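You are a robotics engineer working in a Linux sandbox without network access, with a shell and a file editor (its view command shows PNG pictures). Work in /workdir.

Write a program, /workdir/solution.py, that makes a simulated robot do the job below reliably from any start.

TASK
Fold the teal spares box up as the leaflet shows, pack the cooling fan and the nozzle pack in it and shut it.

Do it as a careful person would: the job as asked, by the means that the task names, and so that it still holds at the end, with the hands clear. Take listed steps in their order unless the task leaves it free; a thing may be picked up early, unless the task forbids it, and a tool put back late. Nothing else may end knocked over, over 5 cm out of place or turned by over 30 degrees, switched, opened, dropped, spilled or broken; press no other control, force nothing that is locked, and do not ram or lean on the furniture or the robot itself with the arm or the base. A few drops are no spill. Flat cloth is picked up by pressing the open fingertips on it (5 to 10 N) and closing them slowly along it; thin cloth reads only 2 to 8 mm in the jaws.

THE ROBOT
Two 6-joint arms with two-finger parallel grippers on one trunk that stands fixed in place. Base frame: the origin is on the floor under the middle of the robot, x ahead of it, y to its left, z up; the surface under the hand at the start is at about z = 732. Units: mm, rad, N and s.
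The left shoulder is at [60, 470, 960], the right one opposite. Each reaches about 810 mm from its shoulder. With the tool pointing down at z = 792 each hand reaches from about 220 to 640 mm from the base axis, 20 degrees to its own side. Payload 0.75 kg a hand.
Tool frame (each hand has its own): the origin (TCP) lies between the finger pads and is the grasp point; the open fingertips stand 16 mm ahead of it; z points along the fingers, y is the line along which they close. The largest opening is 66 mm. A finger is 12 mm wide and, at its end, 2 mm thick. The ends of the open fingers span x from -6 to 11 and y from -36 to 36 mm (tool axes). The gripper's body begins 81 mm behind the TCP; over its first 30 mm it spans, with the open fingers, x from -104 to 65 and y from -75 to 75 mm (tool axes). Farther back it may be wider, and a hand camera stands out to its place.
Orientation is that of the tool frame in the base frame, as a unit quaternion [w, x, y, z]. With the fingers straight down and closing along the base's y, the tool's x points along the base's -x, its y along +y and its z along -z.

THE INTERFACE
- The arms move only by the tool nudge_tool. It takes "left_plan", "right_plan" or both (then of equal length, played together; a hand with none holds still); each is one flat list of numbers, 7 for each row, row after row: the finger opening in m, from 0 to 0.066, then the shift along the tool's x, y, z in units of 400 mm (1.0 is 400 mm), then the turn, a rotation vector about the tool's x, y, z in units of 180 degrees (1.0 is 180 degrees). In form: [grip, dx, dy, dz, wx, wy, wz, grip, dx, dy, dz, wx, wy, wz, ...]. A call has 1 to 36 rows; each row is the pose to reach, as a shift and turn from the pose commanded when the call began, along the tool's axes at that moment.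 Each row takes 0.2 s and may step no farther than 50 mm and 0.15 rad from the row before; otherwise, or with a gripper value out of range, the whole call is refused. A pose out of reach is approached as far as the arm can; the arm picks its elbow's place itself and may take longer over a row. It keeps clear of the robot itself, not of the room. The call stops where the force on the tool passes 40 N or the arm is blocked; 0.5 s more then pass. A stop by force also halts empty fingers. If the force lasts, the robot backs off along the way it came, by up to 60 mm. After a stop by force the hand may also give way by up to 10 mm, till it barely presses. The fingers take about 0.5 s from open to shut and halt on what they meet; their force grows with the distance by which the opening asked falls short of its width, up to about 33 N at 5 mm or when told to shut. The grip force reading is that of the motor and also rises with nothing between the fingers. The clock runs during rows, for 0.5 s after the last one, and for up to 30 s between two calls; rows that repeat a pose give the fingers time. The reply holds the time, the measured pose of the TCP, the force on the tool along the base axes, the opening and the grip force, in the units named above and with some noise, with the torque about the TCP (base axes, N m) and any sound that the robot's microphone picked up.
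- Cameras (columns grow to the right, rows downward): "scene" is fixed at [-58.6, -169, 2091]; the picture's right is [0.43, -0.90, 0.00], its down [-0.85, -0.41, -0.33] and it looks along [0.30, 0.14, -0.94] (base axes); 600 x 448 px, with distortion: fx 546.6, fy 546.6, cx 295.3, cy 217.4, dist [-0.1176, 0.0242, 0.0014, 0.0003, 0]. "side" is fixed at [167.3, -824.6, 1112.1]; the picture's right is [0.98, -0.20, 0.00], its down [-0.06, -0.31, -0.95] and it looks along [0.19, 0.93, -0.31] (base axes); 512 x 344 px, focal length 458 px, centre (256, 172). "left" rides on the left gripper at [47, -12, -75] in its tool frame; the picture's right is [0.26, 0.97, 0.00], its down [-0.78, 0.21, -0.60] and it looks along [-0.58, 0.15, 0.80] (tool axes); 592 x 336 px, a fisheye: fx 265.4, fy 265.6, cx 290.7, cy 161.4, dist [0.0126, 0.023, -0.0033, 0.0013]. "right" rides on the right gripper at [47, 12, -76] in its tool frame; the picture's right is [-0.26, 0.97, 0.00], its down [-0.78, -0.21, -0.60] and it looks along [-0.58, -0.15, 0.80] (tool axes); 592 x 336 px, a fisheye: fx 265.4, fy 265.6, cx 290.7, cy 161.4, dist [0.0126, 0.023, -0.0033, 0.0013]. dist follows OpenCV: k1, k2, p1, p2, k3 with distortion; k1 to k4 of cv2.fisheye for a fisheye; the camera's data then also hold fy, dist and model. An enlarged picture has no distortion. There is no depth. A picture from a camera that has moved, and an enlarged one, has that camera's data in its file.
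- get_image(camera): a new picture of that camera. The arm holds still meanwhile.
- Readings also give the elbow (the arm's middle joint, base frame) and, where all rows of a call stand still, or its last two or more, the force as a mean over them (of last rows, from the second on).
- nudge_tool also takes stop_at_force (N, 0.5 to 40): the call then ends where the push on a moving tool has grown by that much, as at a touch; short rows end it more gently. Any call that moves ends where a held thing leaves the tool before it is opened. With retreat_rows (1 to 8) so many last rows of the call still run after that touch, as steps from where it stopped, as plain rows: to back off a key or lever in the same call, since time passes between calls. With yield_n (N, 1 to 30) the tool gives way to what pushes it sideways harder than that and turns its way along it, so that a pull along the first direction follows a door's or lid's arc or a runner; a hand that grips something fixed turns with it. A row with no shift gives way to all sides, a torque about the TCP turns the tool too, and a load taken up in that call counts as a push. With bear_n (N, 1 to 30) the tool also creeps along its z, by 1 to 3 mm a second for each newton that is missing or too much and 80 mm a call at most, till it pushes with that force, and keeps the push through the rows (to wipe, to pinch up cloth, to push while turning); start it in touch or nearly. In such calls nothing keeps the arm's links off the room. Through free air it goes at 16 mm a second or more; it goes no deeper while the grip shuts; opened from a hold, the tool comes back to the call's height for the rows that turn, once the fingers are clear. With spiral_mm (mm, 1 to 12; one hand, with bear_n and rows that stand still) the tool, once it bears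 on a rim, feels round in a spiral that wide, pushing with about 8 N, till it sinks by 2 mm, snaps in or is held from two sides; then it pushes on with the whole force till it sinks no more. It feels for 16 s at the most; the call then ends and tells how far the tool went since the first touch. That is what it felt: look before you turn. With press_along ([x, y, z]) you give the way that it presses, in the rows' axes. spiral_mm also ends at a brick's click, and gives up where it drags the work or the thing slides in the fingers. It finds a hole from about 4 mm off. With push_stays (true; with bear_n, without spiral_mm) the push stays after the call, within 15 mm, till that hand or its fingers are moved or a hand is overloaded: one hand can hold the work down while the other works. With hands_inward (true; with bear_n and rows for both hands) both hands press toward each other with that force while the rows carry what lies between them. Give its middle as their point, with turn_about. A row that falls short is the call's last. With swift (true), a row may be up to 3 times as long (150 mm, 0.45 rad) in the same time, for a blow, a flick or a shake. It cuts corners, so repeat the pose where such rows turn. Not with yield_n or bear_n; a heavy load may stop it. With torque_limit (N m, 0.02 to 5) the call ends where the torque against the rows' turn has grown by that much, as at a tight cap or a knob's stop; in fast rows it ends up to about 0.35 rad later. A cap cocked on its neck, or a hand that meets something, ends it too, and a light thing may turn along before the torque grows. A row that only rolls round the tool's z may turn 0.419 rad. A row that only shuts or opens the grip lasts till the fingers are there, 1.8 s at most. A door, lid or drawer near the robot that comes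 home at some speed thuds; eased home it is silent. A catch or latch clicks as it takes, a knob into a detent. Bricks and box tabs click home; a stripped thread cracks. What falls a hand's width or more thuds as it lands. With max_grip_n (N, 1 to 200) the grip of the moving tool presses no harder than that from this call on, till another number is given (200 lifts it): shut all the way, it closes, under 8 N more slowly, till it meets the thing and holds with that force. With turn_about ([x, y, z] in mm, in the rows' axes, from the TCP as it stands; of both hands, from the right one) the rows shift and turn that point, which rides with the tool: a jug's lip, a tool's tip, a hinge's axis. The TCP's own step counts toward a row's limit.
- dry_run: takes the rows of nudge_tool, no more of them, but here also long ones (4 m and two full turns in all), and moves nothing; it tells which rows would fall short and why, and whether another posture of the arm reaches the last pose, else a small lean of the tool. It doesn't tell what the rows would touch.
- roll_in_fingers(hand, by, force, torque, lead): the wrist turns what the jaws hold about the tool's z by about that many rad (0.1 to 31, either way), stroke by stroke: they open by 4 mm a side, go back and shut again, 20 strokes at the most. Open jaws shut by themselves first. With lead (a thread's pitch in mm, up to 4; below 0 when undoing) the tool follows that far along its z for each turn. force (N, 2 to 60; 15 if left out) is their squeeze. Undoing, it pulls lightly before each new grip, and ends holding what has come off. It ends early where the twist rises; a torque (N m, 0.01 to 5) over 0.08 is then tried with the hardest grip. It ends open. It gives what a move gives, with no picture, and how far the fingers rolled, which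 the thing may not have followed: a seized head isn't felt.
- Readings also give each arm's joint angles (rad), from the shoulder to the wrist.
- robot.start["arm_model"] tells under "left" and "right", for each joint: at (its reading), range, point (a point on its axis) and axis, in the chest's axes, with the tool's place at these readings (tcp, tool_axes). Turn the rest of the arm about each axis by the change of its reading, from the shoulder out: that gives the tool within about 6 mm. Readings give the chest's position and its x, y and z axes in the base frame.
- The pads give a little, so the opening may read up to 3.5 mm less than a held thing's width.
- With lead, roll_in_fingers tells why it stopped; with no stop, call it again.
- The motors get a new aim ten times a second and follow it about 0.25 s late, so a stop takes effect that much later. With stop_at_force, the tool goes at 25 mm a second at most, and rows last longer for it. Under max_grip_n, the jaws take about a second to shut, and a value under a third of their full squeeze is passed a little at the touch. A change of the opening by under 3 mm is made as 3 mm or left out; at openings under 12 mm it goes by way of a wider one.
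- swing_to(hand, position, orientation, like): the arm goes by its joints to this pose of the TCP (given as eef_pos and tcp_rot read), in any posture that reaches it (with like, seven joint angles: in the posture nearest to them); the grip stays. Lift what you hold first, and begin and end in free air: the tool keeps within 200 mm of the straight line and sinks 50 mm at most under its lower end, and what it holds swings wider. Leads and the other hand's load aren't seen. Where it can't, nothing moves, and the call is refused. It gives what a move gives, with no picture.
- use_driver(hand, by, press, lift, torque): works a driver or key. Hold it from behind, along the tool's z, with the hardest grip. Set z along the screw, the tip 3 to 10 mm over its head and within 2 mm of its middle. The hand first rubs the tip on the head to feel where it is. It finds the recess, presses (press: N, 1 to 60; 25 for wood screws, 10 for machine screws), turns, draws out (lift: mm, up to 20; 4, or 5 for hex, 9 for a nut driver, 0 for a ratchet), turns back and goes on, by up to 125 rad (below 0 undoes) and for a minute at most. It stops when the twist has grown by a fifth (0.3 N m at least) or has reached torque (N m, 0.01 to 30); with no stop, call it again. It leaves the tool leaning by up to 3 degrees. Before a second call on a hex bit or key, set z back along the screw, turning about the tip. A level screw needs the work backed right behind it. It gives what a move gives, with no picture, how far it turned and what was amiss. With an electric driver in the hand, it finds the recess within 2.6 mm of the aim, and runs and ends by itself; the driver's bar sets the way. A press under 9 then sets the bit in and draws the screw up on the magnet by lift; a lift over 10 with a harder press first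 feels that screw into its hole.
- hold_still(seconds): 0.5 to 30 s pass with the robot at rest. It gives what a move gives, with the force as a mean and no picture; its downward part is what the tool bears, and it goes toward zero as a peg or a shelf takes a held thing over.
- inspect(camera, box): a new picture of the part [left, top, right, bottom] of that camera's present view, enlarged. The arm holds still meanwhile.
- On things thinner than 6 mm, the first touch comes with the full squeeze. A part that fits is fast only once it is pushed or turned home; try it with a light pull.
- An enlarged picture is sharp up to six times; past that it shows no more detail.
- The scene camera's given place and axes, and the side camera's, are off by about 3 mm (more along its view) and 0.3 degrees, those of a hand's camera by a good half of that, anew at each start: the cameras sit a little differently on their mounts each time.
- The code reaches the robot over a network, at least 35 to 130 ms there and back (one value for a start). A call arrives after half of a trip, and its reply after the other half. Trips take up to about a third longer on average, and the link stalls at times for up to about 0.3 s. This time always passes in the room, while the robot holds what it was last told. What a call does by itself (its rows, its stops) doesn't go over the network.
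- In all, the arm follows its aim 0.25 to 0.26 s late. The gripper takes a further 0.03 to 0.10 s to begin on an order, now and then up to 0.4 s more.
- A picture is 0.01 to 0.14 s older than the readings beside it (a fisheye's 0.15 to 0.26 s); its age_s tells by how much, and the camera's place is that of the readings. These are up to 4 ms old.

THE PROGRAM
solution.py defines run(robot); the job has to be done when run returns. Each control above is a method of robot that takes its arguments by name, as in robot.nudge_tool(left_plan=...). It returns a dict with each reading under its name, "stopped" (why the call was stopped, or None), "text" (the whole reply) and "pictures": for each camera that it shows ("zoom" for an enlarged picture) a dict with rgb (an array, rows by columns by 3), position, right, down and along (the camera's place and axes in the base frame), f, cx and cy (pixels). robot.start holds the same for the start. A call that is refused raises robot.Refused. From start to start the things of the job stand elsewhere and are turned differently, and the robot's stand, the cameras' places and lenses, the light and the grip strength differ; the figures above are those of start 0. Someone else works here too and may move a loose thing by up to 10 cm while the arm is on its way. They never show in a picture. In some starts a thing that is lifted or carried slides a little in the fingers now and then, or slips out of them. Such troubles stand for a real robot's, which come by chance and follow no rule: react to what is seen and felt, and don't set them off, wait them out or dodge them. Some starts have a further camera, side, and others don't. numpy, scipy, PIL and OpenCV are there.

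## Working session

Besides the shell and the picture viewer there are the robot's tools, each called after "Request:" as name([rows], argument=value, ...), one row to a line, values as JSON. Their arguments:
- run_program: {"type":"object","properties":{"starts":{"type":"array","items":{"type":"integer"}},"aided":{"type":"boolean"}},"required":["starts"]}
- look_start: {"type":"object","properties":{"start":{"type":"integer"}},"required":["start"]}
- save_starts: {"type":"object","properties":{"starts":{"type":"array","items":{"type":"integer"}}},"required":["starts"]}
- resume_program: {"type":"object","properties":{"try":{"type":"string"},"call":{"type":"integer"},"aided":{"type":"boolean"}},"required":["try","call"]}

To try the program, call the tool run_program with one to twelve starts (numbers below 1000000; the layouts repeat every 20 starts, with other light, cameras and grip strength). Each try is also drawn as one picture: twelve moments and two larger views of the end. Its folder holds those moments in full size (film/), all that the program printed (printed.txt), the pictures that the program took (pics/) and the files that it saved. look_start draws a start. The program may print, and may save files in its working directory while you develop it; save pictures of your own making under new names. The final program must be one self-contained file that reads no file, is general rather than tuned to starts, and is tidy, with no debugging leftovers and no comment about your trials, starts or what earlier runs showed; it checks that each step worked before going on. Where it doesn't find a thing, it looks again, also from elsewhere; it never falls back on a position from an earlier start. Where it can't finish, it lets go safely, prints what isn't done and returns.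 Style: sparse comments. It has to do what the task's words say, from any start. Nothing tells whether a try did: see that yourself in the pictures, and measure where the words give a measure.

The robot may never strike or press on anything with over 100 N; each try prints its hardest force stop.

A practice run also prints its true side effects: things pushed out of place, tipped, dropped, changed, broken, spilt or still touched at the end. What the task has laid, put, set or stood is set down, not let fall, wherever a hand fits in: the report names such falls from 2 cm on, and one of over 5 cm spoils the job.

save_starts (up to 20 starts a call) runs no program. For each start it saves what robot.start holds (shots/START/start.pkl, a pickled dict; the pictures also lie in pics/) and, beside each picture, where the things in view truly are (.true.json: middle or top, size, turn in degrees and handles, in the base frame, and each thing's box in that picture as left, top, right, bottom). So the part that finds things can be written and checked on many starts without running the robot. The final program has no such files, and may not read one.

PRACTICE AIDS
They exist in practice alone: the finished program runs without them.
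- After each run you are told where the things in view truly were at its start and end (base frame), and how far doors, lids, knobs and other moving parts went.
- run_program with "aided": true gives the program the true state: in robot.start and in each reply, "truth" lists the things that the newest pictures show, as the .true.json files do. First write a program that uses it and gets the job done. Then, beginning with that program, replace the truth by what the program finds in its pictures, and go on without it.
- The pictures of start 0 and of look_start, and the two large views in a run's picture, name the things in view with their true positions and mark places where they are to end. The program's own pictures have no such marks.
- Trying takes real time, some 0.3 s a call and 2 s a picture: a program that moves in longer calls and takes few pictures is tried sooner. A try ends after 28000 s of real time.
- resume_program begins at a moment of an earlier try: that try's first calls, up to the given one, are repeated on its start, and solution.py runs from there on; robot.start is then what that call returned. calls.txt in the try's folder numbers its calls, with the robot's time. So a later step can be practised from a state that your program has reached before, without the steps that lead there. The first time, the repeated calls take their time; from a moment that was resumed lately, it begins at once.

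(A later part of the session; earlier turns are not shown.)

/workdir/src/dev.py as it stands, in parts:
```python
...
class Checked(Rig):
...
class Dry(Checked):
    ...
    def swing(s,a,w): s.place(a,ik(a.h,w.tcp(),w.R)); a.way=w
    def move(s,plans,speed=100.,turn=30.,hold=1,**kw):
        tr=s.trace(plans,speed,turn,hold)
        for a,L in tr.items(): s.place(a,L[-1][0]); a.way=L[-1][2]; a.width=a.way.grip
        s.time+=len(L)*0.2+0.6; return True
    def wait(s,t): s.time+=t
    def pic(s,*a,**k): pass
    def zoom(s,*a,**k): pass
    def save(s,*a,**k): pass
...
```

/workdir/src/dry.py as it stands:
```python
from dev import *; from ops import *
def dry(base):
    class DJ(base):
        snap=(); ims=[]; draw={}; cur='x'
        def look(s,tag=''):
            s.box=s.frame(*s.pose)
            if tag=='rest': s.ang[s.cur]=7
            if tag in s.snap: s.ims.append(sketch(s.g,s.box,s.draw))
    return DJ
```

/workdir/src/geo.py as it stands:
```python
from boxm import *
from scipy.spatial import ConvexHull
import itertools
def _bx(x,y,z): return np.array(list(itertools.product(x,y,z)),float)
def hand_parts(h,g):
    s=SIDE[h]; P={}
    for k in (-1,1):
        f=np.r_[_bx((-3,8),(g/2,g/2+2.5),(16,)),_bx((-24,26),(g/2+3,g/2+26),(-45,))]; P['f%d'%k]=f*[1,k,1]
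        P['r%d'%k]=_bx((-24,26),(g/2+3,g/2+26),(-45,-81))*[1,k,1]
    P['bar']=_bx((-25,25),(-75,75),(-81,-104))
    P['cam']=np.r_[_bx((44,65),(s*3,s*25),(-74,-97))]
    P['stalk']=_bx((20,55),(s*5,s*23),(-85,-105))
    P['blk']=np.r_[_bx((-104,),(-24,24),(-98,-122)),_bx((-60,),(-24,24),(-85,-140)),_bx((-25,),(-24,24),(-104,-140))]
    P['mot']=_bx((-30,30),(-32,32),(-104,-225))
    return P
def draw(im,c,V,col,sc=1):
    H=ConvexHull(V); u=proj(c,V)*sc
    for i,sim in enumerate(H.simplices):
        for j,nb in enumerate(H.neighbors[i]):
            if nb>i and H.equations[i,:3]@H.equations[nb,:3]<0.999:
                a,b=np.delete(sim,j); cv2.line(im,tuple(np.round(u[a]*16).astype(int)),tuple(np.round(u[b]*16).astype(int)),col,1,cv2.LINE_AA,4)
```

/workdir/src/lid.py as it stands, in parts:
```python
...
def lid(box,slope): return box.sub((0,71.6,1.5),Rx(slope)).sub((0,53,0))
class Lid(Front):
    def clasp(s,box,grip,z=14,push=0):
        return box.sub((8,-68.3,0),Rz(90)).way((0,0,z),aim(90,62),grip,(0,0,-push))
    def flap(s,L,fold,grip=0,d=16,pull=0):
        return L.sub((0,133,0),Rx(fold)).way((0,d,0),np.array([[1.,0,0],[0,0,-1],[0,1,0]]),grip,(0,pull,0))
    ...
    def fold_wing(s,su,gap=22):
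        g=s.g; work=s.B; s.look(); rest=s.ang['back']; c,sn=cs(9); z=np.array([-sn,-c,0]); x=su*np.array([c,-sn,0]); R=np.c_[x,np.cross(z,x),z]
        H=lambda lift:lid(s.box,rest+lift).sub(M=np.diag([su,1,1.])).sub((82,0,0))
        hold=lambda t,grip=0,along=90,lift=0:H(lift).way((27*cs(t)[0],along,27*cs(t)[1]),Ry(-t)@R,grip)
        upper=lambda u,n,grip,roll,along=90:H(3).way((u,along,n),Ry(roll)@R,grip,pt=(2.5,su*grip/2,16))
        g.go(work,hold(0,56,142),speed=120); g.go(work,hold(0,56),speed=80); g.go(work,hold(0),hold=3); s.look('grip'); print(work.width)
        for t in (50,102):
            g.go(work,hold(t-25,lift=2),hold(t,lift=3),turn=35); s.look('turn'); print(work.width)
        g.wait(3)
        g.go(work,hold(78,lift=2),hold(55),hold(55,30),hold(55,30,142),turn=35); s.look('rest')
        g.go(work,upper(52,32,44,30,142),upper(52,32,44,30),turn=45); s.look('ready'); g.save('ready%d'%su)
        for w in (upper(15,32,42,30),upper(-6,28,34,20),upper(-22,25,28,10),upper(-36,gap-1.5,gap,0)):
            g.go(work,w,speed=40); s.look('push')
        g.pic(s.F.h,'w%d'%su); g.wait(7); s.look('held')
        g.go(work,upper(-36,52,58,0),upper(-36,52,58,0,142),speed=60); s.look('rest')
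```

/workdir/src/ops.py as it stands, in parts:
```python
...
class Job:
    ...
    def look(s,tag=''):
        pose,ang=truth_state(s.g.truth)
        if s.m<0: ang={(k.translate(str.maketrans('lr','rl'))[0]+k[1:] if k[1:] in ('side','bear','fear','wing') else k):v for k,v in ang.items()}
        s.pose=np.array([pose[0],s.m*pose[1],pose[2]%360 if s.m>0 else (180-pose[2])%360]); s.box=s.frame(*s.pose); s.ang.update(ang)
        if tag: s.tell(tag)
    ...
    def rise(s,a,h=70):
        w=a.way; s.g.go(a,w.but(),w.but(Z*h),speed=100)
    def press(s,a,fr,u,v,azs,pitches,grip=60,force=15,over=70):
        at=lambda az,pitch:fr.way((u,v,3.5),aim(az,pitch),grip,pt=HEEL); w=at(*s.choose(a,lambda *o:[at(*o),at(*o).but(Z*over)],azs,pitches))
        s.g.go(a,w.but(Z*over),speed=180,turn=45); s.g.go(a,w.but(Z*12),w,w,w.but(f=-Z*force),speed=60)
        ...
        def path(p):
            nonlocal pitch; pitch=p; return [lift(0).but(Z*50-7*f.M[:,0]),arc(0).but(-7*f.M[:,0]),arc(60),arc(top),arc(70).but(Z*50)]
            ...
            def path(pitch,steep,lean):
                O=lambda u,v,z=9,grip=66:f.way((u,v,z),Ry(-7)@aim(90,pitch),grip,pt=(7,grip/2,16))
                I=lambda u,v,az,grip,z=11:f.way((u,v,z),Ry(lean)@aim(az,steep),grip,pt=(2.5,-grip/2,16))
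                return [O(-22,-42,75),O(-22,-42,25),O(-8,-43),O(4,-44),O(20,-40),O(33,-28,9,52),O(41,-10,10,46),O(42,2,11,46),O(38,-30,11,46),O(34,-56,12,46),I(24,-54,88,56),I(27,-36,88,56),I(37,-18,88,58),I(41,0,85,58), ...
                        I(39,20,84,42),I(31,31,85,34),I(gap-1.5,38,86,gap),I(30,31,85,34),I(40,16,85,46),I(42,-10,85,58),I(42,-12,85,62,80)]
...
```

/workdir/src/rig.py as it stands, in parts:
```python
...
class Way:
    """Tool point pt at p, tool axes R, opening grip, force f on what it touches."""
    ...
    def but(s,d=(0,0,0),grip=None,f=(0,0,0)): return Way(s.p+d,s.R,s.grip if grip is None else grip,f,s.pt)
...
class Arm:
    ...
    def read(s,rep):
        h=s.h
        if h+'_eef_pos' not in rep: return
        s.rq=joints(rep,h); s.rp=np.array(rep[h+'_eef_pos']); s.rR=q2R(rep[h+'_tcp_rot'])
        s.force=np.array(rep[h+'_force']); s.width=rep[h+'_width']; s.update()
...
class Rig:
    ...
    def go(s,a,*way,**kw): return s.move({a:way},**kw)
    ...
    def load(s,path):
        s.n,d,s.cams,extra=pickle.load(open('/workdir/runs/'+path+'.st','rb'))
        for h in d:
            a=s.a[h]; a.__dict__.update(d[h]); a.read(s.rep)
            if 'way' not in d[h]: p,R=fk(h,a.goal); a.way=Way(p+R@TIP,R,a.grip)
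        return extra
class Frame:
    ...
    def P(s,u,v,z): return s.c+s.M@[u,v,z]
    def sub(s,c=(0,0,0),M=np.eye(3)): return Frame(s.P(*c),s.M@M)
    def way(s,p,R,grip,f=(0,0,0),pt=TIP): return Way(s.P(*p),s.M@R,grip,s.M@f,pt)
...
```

Request:
resume_program(try="037_start12", call=169, aided=true)

```text
start 12: the program ran to its end; ended at 414 s after 32 calls; force stops 0; side effects: spares box front is still touched; spares box inner is still touched; spares box flap is still touched; picture: runs/040_start12/film.png
truly, at the start (base frame, mm): teal spares box middle [383.0, 12.0, 733.0], turned 166.0 degrees; cooling fan middle [305.0, 317.0, 742.0], turned -106.0 degrees; teal spares box inside top [382.0, 11.0, 735.0], turned 166.0 degrees; nozzle pack middle [529.0, -314.0, 741.0], turned -128.0 degrees; teal spares box right front ear middle [297.0, 135.0, 733.0], turned to -0.0 degrees (shut 90.0, open 0.0); teal spares box front wall middle [407.0, 108.0, 733.0], turned to -0.0 degrees (shut 90.0, open 0.0); teal spares box wall top middle [414.0, 137.0, 733.0], turned to -0.0 degrees (shut 90.0, open 0.0); teal spares box back wall middle [358.0, -83.0, 733.0], turned to -0.0 degrees (shut 90.0, open 0.0); teal spares box inner wall middle [421.0, 165.0, 733.0], turned to -0.0 degrees (shut 90.0, open 0.0); teal spares box lid middle [336.0, -173.0, 733.0], turned to -0.0 degrees (shut 90.0, open 0.0); teal spares box right side middle [273.0, 40.0, 733.0], turned to -0.0 degrees (shut 90.0, open 0.0); teal spares box right back ear middle [249.0, -54.0, 733.0], turned to 0.0 degrees (shut 90.0, open 0.0); teal spares box right lid wing middle [236.0, -151.0, 733.0], turned to 0.0 degrees (shut 90.0, open 0.0); teal spares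 box left back ear middle [468.0, -110.0, 733.0], turned to 0.0 degrees (shut 90.0, open 0.0); teal spares box left lid wing middle [434.0, -201.0, 733.0], turned to 0.0 degrees (shut 90.0, open 0.0); teal spares box lid flap middle [314.0, -259.0, 733.0], turned to 0.0 degrees (shut 90.0, open 0.0)
truly, at the end (base frame, mm): teal spares box middle [424.0, 8.0, 733.0], turned -176.0 degrees; cooling fan middle [305.0, 317.0, 742.0], turned -106.0 degrees; teal spares box inside top [424.0, 6.0, 735.0], turned -176.0 degrees; nozzle pack middle [529.0, -314.0, 741.0], turned -128.0 degrees; teal spares box front wall middle [420.0, 79.0, 760.0], turned to 89.6 degrees (shut 90.0, open 0.0); teal spares box inner wall middle [420.0, 73.0, 760.0], turned to 90.1 degrees (shut 90.0, open 0.0); teal spares box lid flap middle [438.0, -217.0, 875.0], turned to -1.0 degrees (shut 90.0, open 0.0); teal spares box wall top middle [420.0, 76.0, 786.0], turned to 90.5 degrees (shut 90.0, open 0.0); teal spares box right front ear middle [363.0, 72.0, 760.0], turned to 89.6 degrees (shut 90.0, open 0.0); teal spares box lid middle [434.0, -152.0, 815.0], turned to 0.3 degrees (shut 90.0, open 0.0); teal spares box right side middle [337.0, 2.0, 760.0], turned to 89.2 degrees (shut 90.0, open 0.0); teal spares box right lid wing middle [341.0, -148.0, 829.0], turned to 56.7 degrees (shut 90.0, open 0.0); teal spares box left side middle [510.0, 13.0, 760.0], turned to 91.2 degrees (shut 90.0, open 0.0); teal spares box right back ear middle [371.0, -61.0, 760.0], turned to 95.4 degrees (shut 90.0, open 0.0); teal spares box left lid wing middle [536.0, -148.0, 817.0], turned to 0.3 degrees (shut 90.0, open 0.0); teal spares box left back ear middle [485.0, -55.0, 759.0], turned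 to 93.1 degrees (shut 90.0, open 0.0)
truly, parts that move: teal spares box right front ear turns from 90 (shut) to 0 (open) degrees: -0 at the start, -0 to 89.9 on the way, 89.6 at the end; teal spares box front wall turns from 90 (shut) to 0 (open) degrees: -0 at the start, -0 to 90.4 on the way, 89.6 at the end; teal spares box wall top turns from 90 (shut) to 0 (open) degrees: -0 at the start, -0 to 90.5 on the way, 90.5 at the end; teal spares box back wall turns from 90 (shut) to 0 (open) degrees: -0 at the start, -1.2 to 89.9 on the way, 33.2 at the end; teal spares box inner wall turns from 90 (shut) to 0 (open) degrees: -0 at the start, -0 to 90.1 on the way, 90.1 at the end; teal spares box lid turns from 90 (shut) to 0 (open) degrees: -0 at the start, -1.6 to 12.1 on the way, 0.3 at the end; teal spares box right side turns from 90 (shut) to 0 (open) degrees: -0 at the start, -0 to 89.3 on the way, 89.2 at the end; teal spares box right back ear turns from 90 (shut) to 0 (open) degrees: 0 at the start, 0 to 95.6 on the way, 95.4 at the end
start 170 [405.4  24.7 159.4]  {'rside': 89, 'lside': 91, 'rbear': 96, 'lbear': 93, 'rfear': 90, 'front': 90, 'top': 90, 'inner': 89} F [ 1  0 -2] [-1  0 -3] B [1 2 2] [-2 -2 -1]
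grabbed 173 [405.7  23.  159.5]  {'inner': 90} F [0 1 0] [ 1 -2  1] B [2 2 3] [ 0 -2 -2]
8.5
TIGHT raise_back:14 {'q5': '10 '}
tilted 176 [419.9  14.6 180.2] 21 {'back': -1} F [ 0  0 -1] [-2  3 -3] B [ 2  1 -3] [0 1 1]
grip 179 [419.9  13.8 180.4] 21 {'flap': 7} F [ 0 -1  0] [-2  2 -3] B [ 1  0 -2] [2 0 2]
2.0
TIGHT raise_back:17 {'q5': '11 '}
down 180 [419.3   4.3 180.3] 3 {'lid': 12, 'flap': -1} F [ 2 -4 -1] [-3  1 12] B [ 1  1 -1] [ 0  1 -3]
arc 181 [419.8   4.1 180.7] 1 {'flap': -4} F [ 2 -4 -1] [-3  3 12] B [-1  3  0] [5 3 0]
arc 182 [419.9   4.2 180.9]  {'back': 89, 'lid': 8, 'flap': -9} F [ 2 -4 -1] [-3  2 12] B [-1  2  3] [5 8 0]
held 183 [419.4   4.3 180.7]  {'back': 90, 'lid': 7} F [ 2 -4 -1] [-2  1 12] B [-1  1  3] [3 5 1]
rest 185 [418.8   4.1 180.6]  {'lid': 0, 'flap': 1} F [ 3 -4 -1] [-1  1 12] B [ 1  0 -3] [1 0 2]
SAVED back 185
grip 189 [418.7   4.3 180.5]  {'back': 42} F [ 3 -4 -1] [-1  0 12] B [ 0  0 -1] [-4 -4  0]
2.0
turn 190 [418.4   4.3 180.4]  {'back': 45, 'rwing': 48} F [ 3 -4 -1] [-2  1 12] B [ 1  2 -2] [1 2 0]
2.0
turn 191 [418.6   4.2 180.4]  {'rwing': 101, 'flap': -2} F [ 3 -4 -1] [-2  1 12] B [ 1  1 -2] [7 5 3]
2.0
rest 193 [418.8   4.6 180.8]  {'back': 43, 'lid': -2, 'rwing': 57} F [ 3 -4 -1] [-2  0 13] B [0 0 1] [-3 -2 -2]
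ready 194 [418.8   4.6 180.8]  {} F [ 3 -4 -1] [-1 -1 12] B [ 2  1 -3] [2 2 1]
SAVED ready1 194
push 195 [423.8   6.2 184.8]  {'back': 44} F [ 2 -5 -1] [-1  1 12] B [ 4  1 -5] [7 3 3]
push 196 [427.1   7.8 187.3]  {'back': 40, 'lid': 3, 'rwing': 66} F [ 2 -6 -2] [-2  0 12] B [ 5 -1 -3] [8 4 6]
push 197 [429.6   8.9 189.3]  {'back': 36, 'lid': 7, 'rwing': 76} F [ 1 -7 -2] [-1  1 12] B [ 5 -1 -3] [9 3 4]
push 198 [431.7   9.8 190.7]  {'back': 33, 'rwing': 85} F [ 0 -7 -2] [-2  1 11] B [ 4 -3 -2] [8 2 4]
held 200 [432.2  10.2 191.1]  {} F [ 0 -7 -2] [-2  0 12] B [ 2 -3 -2] [6 1 4]
rest 201 [424.2   7.6 183.6]  {'lid': 0, 'rwing': 57} F [ 3 -7 -3] [-1  1 11] B [ 3  1 -4] [ 0 -1 -2]
```

```bash
cd /workdir; cat > solution.py <<'E'
import sys; sys.path.insert(0,'/workdir/src')
from dev import *; from lid import *
def run(robot):
    g=Checked(robot); g.load('040_start12/ready1'); s=j=Lid(g); su=1; gap=22; work=s.B
    g.zoom('scene',[400,-80,782],130); j.look('start')
    rest=s.ang['back']; c,sn=cs(9); z=np.array([-sn,-c,0]); x=su*np.array([c,-sn,0]); R=np.c_[x,np.cross(z,x),z]
    H=lambda lift,box=s.box:lid(box,rest+lift).sub(M=np.diag([su,1,1.])).sub((82,0,0))
    upper=lambda u,n,grip,roll,along=90:H(0).way((u,along,n),Ry(roll)@R,grip,pt=(2.5,su*grip/2,16))
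    for w in (upper(50,30,44,8),upper(30,31,45,8),upper(15,32,45,8),upper(-2,30,40,6),upper(-14,27,33,3),upper(-24,24,27,0),upper(-36,gap-1.5,gap,0)):
        g.go(work,w,speed=40); s.look('push')
    g.pic(s.F.h,'w%d'%su); g.wait(7); s.look('held')
    g.go(work,upper(-36,52,58,0),upper(-36,52,58,0,142),speed=60); s.look('rest')
E
```

```text
(no output)
```

Request:
resume_program(try="040_start12", call=194, aided=true)

```text
start 12: the program ran to its end; ended at 418 s after 11 calls; force stops 0; side effects: spares box front is still touched; spares box inner is still touched; picture: runs/041_start12/film.png
truly, at the start (base frame, mm): teal spares box middle [383.0, 12.0, 733.0], turned 166.0 degrees; cooling fan middle [305.0, 317.0, 742.0], turned -106.0 degrees; teal spares box inside top [382.0, 11.0, 735.0], turned 166.0 degrees; nozzle pack middle [529.0, -314.0, 741.0], turned -128.0 degrees; teal spares box right front ear middle [297.0, 135.0, 733.0], turned to -0.0 degrees (shut 90.0, open 0.0); teal spares box front wall middle [407.0, 108.0, 733.0], turned to -0.0 degrees (shut 90.0, open 0.0); teal spares box wall top middle [414.0, 137.0, 733.0], turned to -0.0 degrees (shut 90.0, open 0.0); teal spares box back wall middle [358.0, -83.0, 733.0], turned to -0.0 degrees (shut 90.0, open 0.0); teal spares box inner wall middle [421.0, 165.0, 733.0], turned to -0.0 degrees (shut 90.0, open 0.0); teal spares box lid middle [336.0, -173.0, 733.0], turned to -0.0 degrees (shut 90.0, open 0.0); teal spares box right side middle [273.0, 40.0, 733.0], turned to -0.0 degrees (shut 90.0, open 0.0); teal spares box right back ear middle [249.0, -54.0, 733.0], turned to 0.0 degrees (shut 90.0, open 0.0); teal spares box right lid wing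 middle [236.0, -151.0, 733.0], turned to 0.0 degrees (shut 90.0, open 0.0); teal spares box left back ear middle [468.0, -110.0, 733.0], turned to 0.0 degrees (shut 90.0, open 0.0); teal spares box left lid wing middle [434.0, -201.0, 733.0], turned to 0.0 degrees (shut 90.0, open 0.0); teal spares box lid flap middle [314.0, -259.0, 733.0], turned to 0.0 degrees (shut 90.0, open 0.0)
truly, at the end (base frame, mm): teal spares box middle [425.0, 7.0, 734.0], turned -175.0 degrees; cooling fan middle [305.0, 317.0, 742.0], turned -106.0 degrees; teal spares box inside top [425.0, 5.0, 735.0], turned -175.0 degrees; nozzle pack middle [529.0, -314.0, 741.0], turned -128.0 degrees; teal spares box front wall middle [418.0, 78.0, 760.0], turned to 89.6 degrees (shut 90.0, open 0.0); teal spares box inner wall middle [419.0, 72.0, 760.0], turned to 90.1 degrees (shut 90.0, open 0.0); teal spares box wall top middle [419.0, 75.0, 786.0], turned to 90.5 degrees (shut 90.0, open 0.0); teal spares box right front ear middle [361.0, 70.0, 760.0], turned to 89.6 degrees (shut 90.0, open 0.0); teal spares box lid flap middle [446.0, -217.0, 875.0], turned to -1.4 degrees (shut 90.0, open 0.0); teal spares box right lid wing middle [354.0, -149.0, 832.0], turned to 82.4 degrees (shut 90.0, open 0.0); teal spares box right side middle [338.0, -1.0, 760.0], turned to 89.2 degrees (shut 90.0, open 0.0); teal spares box lid middle [440.0, -152.0, 815.0], turned to 0.1 degrees (shut 90.0, open 0.0); teal spares box left side middle [511.0, 15.0, 760.0], turned to 91.2 degrees (shut 90.0, open 0.0); teal spares box right back ear middle [374.0, -64.0, 761.0], turned to 95.4 degrees (shut 90.0, open 0.0); teal spares box left back ear middle [488.0, -54.0, 760.0], turned to 93.1 degrees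 (shut 90.0, open 0.0); teal spares box back wall middle [433.0, -84.0, 752.0], turned to 42.6 degrees (shut 90.0, open 0.0)
truly, parts that move: teal spares box right front ear turns from 90 (shut) to 0 (open) degrees: -0 at the start, -0 to 89.6 on the way, 89.6 at the end; teal spares box front wall turns from 90 (shut) to 0 (open) degrees: -0 at the start, -0 to 90.4 on the way, 89.6 at the end; teal spares box wall top turns from 90 (shut) to 0 (open) degrees: -0 at the start, -0 to 90.5 on the way, 90.5 at the end; teal spares box back wall turns from 90 (shut) to 0 (open) degrees: -0 at the start, -1.5 to 89.9 on the way, 42.6 at the end; teal spares box inner wall turns from 90 (shut) to 0 (open) degrees: -0 at the start, -0 to 90.1 on the way, 90.1 at the end; teal spares box lid turns from 90 (shut) to 0 (open) degrees: -0 at the start, -1.6 to 12.1 on the way, 0.1 at the end; teal spares box right side turns from 90 (shut) to 0 (open) degrees: -0 at the start, -0 to 89.3 on the way, 89.2 at the end; teal spares box right back ear turns from 90 (shut) to 0 (open) degrees: 0 at the start, 0 to 95.6 on the way, 95.4 at the end
start 195 [418.8   4.6 180.8]  {'rside': 89, 'lside': 91, 'rbear': 96, 'lbear': 93, 'front': 90, 'top': 90, 'inner': 90, 'back': 43, 'lid': -2, 'rwing': 57, 'flap': -2} F [ 3 -5 -1] [-2  0 12] B [ 2  1 -3] [2 3 2]
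push 196 [418.8   4.6 180.8]  {} F [ 3 -5 -1] [-2  0 13] B [ 1  2 -4] [0 0 1]
push 197 [418.8   4.6 180.8]  {'rwing': 61} F [ 3 -5 -1] [-1  1 11] B [ 2  1 -4] [4 3 2]
push 198 [418.8   4.6 180.8]  {'back': 40, 'rwing': 81} F [ 3 -5 -1] [-1  1 12] B [ 3  1 -4] [5 2 3]
push 199 [419.3   4.7 181.2]  {'rwing': 102} F [ 3 -5 -1] [-1  0 13] B [ 3  1 -3] [6 2 1]
push 200 [420.1   5.1 181.8]  {'back': 40, 'rwing': 117} F [ 3 -5 -1] [-2  0 13] B [ 4  0 -4] [7 3 3]
push 201 [422.    5.8 183.3]  {'back': 41, 'rwing': 126} F [ 2 -5 -1] [-2  0 11] B [ 4  0 -4] [7 2 3]
push 202 [424.4   6.6 184.9]  {'back': 42, 'rwing': 139} F [ 2 -6 -1] [-2  1 11] B [ 4 -1 -5] [7 3 2]
held 204 [424.7   6.9 185.2]  {'rfear': 90} F [ 2 -6 -1] [-2  1 12] B [ 3 -1 -4] [5 1 2]
rest 205 [424.9   6.9 185.3]  {'rwing': 82} F [ 2 -6 -1] [-1  0 13] B [0 1 0] [-4 -2 -2]
```

```bash
cd /workdir; python3 - <<'E'
s=open('src/lid.py').read()
s=s[:s.index("        g.go(work,upper(52,32,44,30,142)")].replace("H(3).way","H(0).way").replace("gap=22","gap=21")
s+='''        g.go(work,upper(54,30,44,8,142),upper(54,30,44,8),turn=45); s.look('ready')
        g.go(work,upper(15,33,46,8),upper(-6,33,42,6),upper(-22,33,37,3),upper(-32,32,34,0),speed=40); s.look('push')
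        g.go(work,upper(-38,gap-1.5,gap,0),speed=20,hold=3); s.look('pinch'); print(work.width)
        g.wait(7); s.look('held')
        g.go(work,upper(-36,52,58,0),upper(-36,52,58,0,142),speed=60); s.look('rest')
    def fold_flap(s,top=102):
        g=s.g; work=s.B; s.look(); rest=s.ang['back']
        at=lambda t,grip=0,d=24:s.flap(lid(s.box,rest-8*min(t/60,1)),t,grip,d)
        g.go(work,at(0,56),speed=120); g.go(work,at(0),hold=3); s.look('grip'); print(work.width)
        for t in (50,top):
            g.go(work,at(t-25),at(t),turn=35); s.look('turn'); print(work.width)
        g.wait(7); s.look('held')
        g.go(work,at(80),at(60),at(60,30),at(60,30,80),turn=35); s.look('rest')
'''
open('src/lid.py','w').write(s)
E
cat > /tmp/d.py <<'E'
import sys; sys.path.insert(0,'/workdir/src')
from dry import *; from lid import *
g=Dry(); j=dry(Lid)(g); j.pose=np.array([420,4,180.]); j.look(); j.ang['back']=42
g.swing(j.B,j.flap(lid(j.box,44),0,56)); g.swing(j.F,j.clasp(j.box,30,90))
j.press(j.F,j.box,0,0,(90,100,80,110),(70,64,76),force=20,over=90)
j.fold_wing(1); j.fold_wing(-1); j.fold_flap()
print(g.time,j.chosen)
E
python3 /tmp/d.py | grep -v '^[0-9.]*$'
cat > solution.py <<'E'
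import sys; sys.path.insert(0,'/workdir/src')
from dev import *; from lid import *
def run(robot):
    g=Checked(robot); g.load('040_start12/back'); s=j=Lid(g)
    g.zoom('scene',[400,-60,782],170); j.look('start')
    g.go(j.F,j.clasp(j.box,30),j.clasp(j.box,30,90)); j.look()
    j.press(j.F,j.box,0,0,(90,100,80,110),(70,64,76),force=20,over=90); g.save('back')
    j.fold_wing(1); j.fold_wing(-1); g.save('wings'); j.fold_flap(); g.save('flap');  g.zoom('scene',j.box.P(0,100,50),200,'l2')
E
```

```text
TIGHT fold_flap:43 {'hands': '4 blk-bar'}
TIGHT fold_flap:45 {'hands': '14 blk-bar'}
90.00000000000001 [('l', (90, 70), 12.2)]
```

```bash
cd /workdir; sed -i 's/j.box,0,0,(90,100,80,110),(70,64,76)/j.box,0,-10,(90,100,80,110),(68,64,76)/' /tmp/d.py solution.py; sed -i 's/top=102/top=98/' src/lid.py; python3 /tmp/d.py | grep -v '^[0-9.]*$'
```

```text
89.60000000000001 [('l', (90, 68), 14.3)]
```

Request:
resume_program(try="040_start12", call=185, aided=true)

```text
start 12: the program ran to its end; ended at 476 s after 35 calls; force stops 0; side effects: spares box is still touched; picture: runs/042_start12/film.png
truly, at the start (base frame, mm): teal spares box middle [383.0, 12.0, 733.0], turned 166.0 degrees; cooling fan middle [305.0, 317.0, 742.0], turned -106.0 degrees; teal spares box inside top [382.0, 11.0, 735.0], turned 166.0 degrees; nozzle pack middle [529.0, -314.0, 741.0], turned -128.0 degrees; teal spares box right front ear middle [297.0, 135.0, 733.0], turned to -0.0 degrees (shut 90.0, open 0.0); teal spares box front wall middle [407.0, 108.0, 733.0], turned to -0.0 degrees (shut 90.0, open 0.0); teal spares box wall top middle [414.0, 137.0, 733.0], turned to -0.0 degrees (shut 90.0, open 0.0); teal spares box back wall middle [358.0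, -83.0, 733.0], turned to -0.0 degrees (shut 90.0, open 0.0); teal spares box inner wall middle [421.0, 165.0, 733.0], turned to -0.0 degrees (shut 90.0, open 0.0); teal spares box lid middle [336.0, -173.0, 733.0], turned to -0.0 degrees (shut 90.0, open 0.0); teal spares box right side middle [273.0, 40.0, 733.0], turned to -0.0 degrees (shut 90.0, open 0.0); teal spares box right back ear middle [249.0, -54.0, 733.0], turned to 0.0 degrees (shut 90.0, open 0.0); teal spares box right lid wing middle [236.0, -151.0, 733.0], turned to 0.0 degrees (shut 90.0, open 0.0); teal spares box left back ear middle [468.0, -110.0, 733.0], turned to 0.0 degrees (shut 90.0, open 0.0); teal spares box left lid wing middle [434.0, -201.0, 733.0], turned to 0.0 degrees (shut 90.0, open 0.0); teal spares box lid flap middle [314.0, -259.0, 733.0], turned to 0.0 degrees (shut 90.0, open 0.0)
truly, at the end (base frame, mm): teal spares box middle [417.0, 6.0, 733.0], turned 180.0 degrees; cooling fan middle [305.0, 317.0, 742.0], turned -106.0 degrees; teal spares box inside top [417.0, 5.0, 735.0], turned 180.0 degrees; nozzle pack middle [529.0, -314.0, 741.0], turned -128.0 degrees; teal spares box inner wall middle [418.0, 71.0, 760.0], turned to 90.0 degrees (shut 90.0, open 0.0); teal spares box front wall middle [418.0, 78.0, 760.0], turned to 89.5 degrees (shut 90.0, open 0.0); teal spares box wall top middle [418.0, 75.0, 787.0], turned to 89.2 degrees (shut 90.0, open 0.0); teal spares box lid flap middle [416.0, -224.0, 853.0], turned to 56.3 degrees (shut 90.0, open 0.0); teal spares box right front ear middle [360.0, 75.0, 760.0], turned to 89.6 degrees (shut 90.0, open 0.0); teal spares box left front ear middle [475.0, 74.0, 759.0], turned to 89.6 degrees (shut 90.0,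 open 0.0); teal spares box right side middle [331.0, 7.0, 760.0], turned to 89.2 degrees (shut 90.0, open 0.0); teal spares box left side middle [503.0, 6.0, 760.0], turned to 91.1 degrees (shut 90.0, open 0.0); teal spares box right back ear middle [359.0, -59.0, 760.0], turned to 95.4 degrees (shut 90.0, open 0.0); teal spares box left back ear middle [474.0, -61.0, 759.0], turned to 93.1 degrees (shut 90.0, open 0.0); teal spares box back wall middle [417.0, -88.0, 747.0], turned to 31.5 degrees (shut 90.0, open 0.0); teal spares box lid middle [416.0, -167.0, 796.0], turned to 0.3 degrees (shut 90.0, open 0.0)
truly, parts that move: teal spares box right front ear turns from 90 (shut) to 0 (open) degrees: -0 at the start, -0 to 89.6 on the way, 89.6 at the end; teal spares box front wall turns from 90 (shut) to 0 (open) degrees: -0 at the start, -0 to 90.4 on the way, 89.5 at the end; teal spares box wall top turns from 90 (shut) to 0 (open) degrees: -0 at the start, -0 to 90.4 on the way, 89.2 at the end; teal spares box back wall turns from 90 (shut) to 0 (open) degrees: -0 at the start, -1.5 to 89.9 on the way, 31.5 at the end; teal spares box inner wall turns from 90 (shut) to 0 (open) degrees: -0 at the start, -0 to 90.1 on the way, 90 at the end; teal spares box lid turns from 90 (shut) to 0 (open) degrees: -0 at the start, -1.9 to 12.1 on the way, 0.3 at the end; teal spares box right side turns from 90 (shut) to 0 (open) degrees: -0 at the start, -0 to 89.3 on the way, 89.2 at the end; teal spares box right back ear turns from 90 (shut) to 0 (open) degrees: 0 at the start, 0 to 95.6 on the way, 95.4 at the end
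ear': 96, 'lbear': 93, 'front': 90, 'top': 90, 'inner': 90, 'back': 42} F [ 3 -4 -1] [-2  1 12] B [ 1  0 -3] [1 0 2]
SAVED back 189
grip 192 [418.7   4.6 180.4]  {'top': 89, 'lid': -1} F [ 3 -6 -3] [-3  5 16] B [-1  0  2] [ 1  1 -1]
2.0
turn 193 [418.5   5.1 180.3]  {'back': 47, 'rwing': 49} F [ 3 -7 -3] [-1  3 17] B [0 2 0] [6 9 7]
2.0
turn 194 [418.6   5.6 180.4]  {'back': 44, 'lid': 1, 'rwing': 101, 'flap': -3} F [ 3 -7 -3] [-2  2 19] B [ 2  3 -1] [7 8 8]
2.0
rest 196 [419.3   6.5 180.3]  {'back': 43, 'lid': -2, 'rwing': 57, 'flap': -2} F [ 3 -8 -3] [-1  3 18] B [1 1 0] [-3 -2 -3]
ready 197 [419.2   6.5 180.3]  {} F [ 3 -8 -3] [-2  3 18] B [ 2  1 -3] [2 2 3]
push 198 [419.2   6.8 180.5]  {'back': 41, 'lid': 0, 'rwing': 135} F [ 3 -8 -3] [-2  3 17] B [ 5 -1 -3] [5 2 1]
pinch 199 [419.5   6.8 180.9]  {'rwing': 157, 'flap': 0} F [ 3 -9 -3] [-2  2 18] B [ 4  0 -4] [8 2 2]
19.4
held 200 [419.8   7.1 181.2]  {} F [ 2 -9 -3] [-1  3 16] B [ 3 -1 -3] [5 1 2]
rest 201 [419.8   7.2 181.2]  {'rwing': 93, 'flap': 1} F [ 2 -9 -3] [ 0  1 18] B [ 0  1 -1] [-3 -2 -3]
grip 204 [419.8   7.3 181.2]  {} F [ 2 -9 -3] [-1  2 17] B [-1  0 -1] [6 3 3]
2.0
turn 205 [419.8   7.3 181.1]  {'back': 42, 'lid': 2, 'lwing': 48} F [ 3 -9 -3] [-1  3 18] B [-1  1 -2] [-7 -2 -2]
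2.0
turn 206 [419.6   7.3 181.2]  {'lwing': 100} F [ 2 -9 -3] [-1  1 18] B [ 0  1 -1] [-5 -1  0]
2.0
rest 208 [419.3   7.2 181. ]  {'lid': 0, 'lwing': 56} F [ 3 -9 -3] [ 0  2 19] B [-1  0 -2] [-6 -2 -2]
TIGHT fold_wing:33 {'leaf': '10 blk'}
ready 209 [419.2   7.3 181. ]  {} F [ 3 -9 -3] [-1  3 18] B [-1 -1 -1] [7 2 1]
push 210 [418.1   6.2 180. ]  {'back': 40, 'lwing': 135} F [ 4 -8 -3] [-1  1 18] B [-4  4  0] [-9 -3 -2]
pinch 211 [418.1   6.3 179.9]  {'lwing': 158} F [ 4 -8 -3] [ 0  0 19] B [-1  2 -1] [-4 -2 -3]
19.4
held 212 [417.8   6.4 179.8]  {} F [ 4 -8 -3] [ 0  0 18] B [-1  2  0] [-4 -2 -3]
rest 213 [417.8   6.4 179.8]  {'back': 40, 'lwing': 91} F [ 4 -8 -3] [-1  2 19] B [ 0  0 -1] [-6 -2 -3]
SAVED wings 213
grip 215 [417.8   6.4 179.8]  {} F [ 4 -8 -3] [ 1  2 19] B [ 0  1 -1] [-3 -3  0]
2.0
turn 216 [417.8   6.4 179.8]  {'back': 32, 'lid': 1, 'flap': 49} F [ 4 -8 -3] [-1  2 17] B [-1  2  0] [4 3 2]
2.0
turn 217 [417.7   6.5 179.8]  {'back': 30, 'flap': 97} F [ 4 -8 -3] [ 0  2 19] B [-2  0  0] [2 4 0]
2.0
held 218 [417.6   6.4 179.6]  {} F [ 4 -8 -3] [ 0  1 18] B [-1 -1  0] [1 4 1]
rest 219 [417.4   6.4 179.6]  {'back': 32, 'lid': 0, 'flap': 56} F [ 5 -8 -3] [-1  1 18] B [ 1  2 -2] [ 0  0 -4]
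SAVED flap 219
```

```bash
cd /workdir; cat >> src/lid.py <<'E'
    def shut(s):
        g=s.g; F,B=s.F,s.B; s.look(); s.press(F,s.box.sub((0,0,53)),0,-69,(90,),(45,),grip=50,force=20,over=60); s.look('hold')
        f=s.box.sub((0,71.6,1.5),Rz(-90)); at=lambda x,z,pitch,grip=56,push=0:f.way((x,0,z),aim(0,pitch,90),grip,(push,0,0),(2.5,grip/2+1.5,16))
        def behind(a,r,n):
            c,sn=cs(a); return at(-r*c+n*sn,r*sn+n*c,42)
        def over(w,along,pitch,grip=56,push=0):
            c,sn=cs(w); return at(along*c-1.5*sn,53+along*sn+1.5*c,pitch,grip,push)
        g.go(B,at(-240,170,60),at(-225,70,42),speed=150,turn=45)
        g.go(B,*[behind(a,174,-2-12*max(np.tan(np.radians(64-a)),0)) for a in np.linspace(24,66,6)],speed=80); s.look('lifted')
        g.go(B,behind(76,145,-2),behind(84,120,-2),behind(91,103,-1),speed=70); s.look('upright')
        for w in (70,52,37):
            g.go(B,over(w+8,52,45),over(w,54,np.interp(w,(37,70),(50,45)),58),speed=40); s.look('fold')
        g.pic(F.h,'c1'); g.save('half')
        s.tuck()
    def tuck(s):
        g=s.g; F,B=s.F,s.B; s.look()
        f=s.box.sub((0,71.6,1.5),Rz(-90)); at=lambda x,z,pitch,grip=56,push=0:f.way((x,0,z),aim(0,pitch,90),grip,(push,0,0),(2.5,grip/2+1.5,16))
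        def over(w,along,pitch,grip=56,push=0):
            c,sn=cs(w); return at(along*c-1.5*sn,53+along*sn+1.5*c,pitch,grip,push)
        def onflap(w,fold,off=0,push=0):
            pitch=np.interp(fold-w,(20,80),(50,38)); P=s.box.sub((0,71.6,54.5),Rx(180-w)).sub((0,133,0),Rx(fold)); n=P.M[:,2]
            off+=1.5+5.5*abs(cs(fold-w+pitch)[0])
            return Way(P.P(0,23,-off),s.box.M@aim(90,pitch),50,n*push)
        g.go(F,F.way.but(),F.way.but(s.box.M@(0,-45,30)),onflap(37,56).but(s.box.M@(0,-55,15)),onflap(37,56,14),speed=100); s.look('free')
        for w,fold,push in ((36,60,0),(32,76,3),(27,93,5),(22,105,6),(16,106,6)):
            g.move({F:[onflap(w,fold,0,push)],B:[over(w,52,np.interp(w,(16,37),(68,50)),56,push)]},speed=30); s.look('tuck')
        g.pic(F.h,'c2')
        g.go(B,over(13,52,70),speed=30); g.go(F,F.way.but(s.box.M@(0,-30,10)),speed=40); s.look('off')
        g.go(B,over(0,52,80).but(f=-Z*8),speed=30); s.look('down')
        s.press(F,s.box.sub((0,0,53)),0,-48,(90,),(45,),grip=50,force=14,over=30); s.look('pressed'); g.wait(7)
        s.rise(B); s.rise(F); s.look('rest'); g.wait(10); s.look('later')
E
cat > /tmp/d.py <<'E'
import sys; sys.path.insert(0,'/workdir/src')
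from dry import *; from lid import *
g=Dry(); j=dry(Lid)(g); j.pose=np.array([420,4,180.]); j.look(); j.ang['back']=42
g.swing(j.B,j.flap(lid(j.box,34),60,30,80)); g.swing(j.F,j.box.way((0,-10,90),aim(90,68),60))
j.snap=('free',); j.draw=dict(lside=90,rside=90,lbear=96,rbear=96,lfear=90,rfear=90,front=90,top=90,inner=90,back=90,lid=53,flap=56,lwing=92,rwing=92)
j.shut(); Image.fromarray(np.vstack(j.ims)).save('/workdir/v/a.png')
print(g.time,j.chosen)
E
python3 /tmp/d.py
cat > solution.py <<'E'
import sys; sys.path.insert(0,'/workdir/src')
from dev import *; from lid import *
def run(robot):
    g=Checked(robot); g.load('042_start12/flap'); s=j=Lid(g)
    g.zoom('scene',[400,-60,782],170); j.look('start')
    j.rise(j.F,90); j.shut(); g.zoom('scene',j.box.P(0,0,50),140,'l2')
E
```

```text
54.39999999999999 [('l', (90, 45), 20.0), ('l', (90, 45), 20.0)]
```

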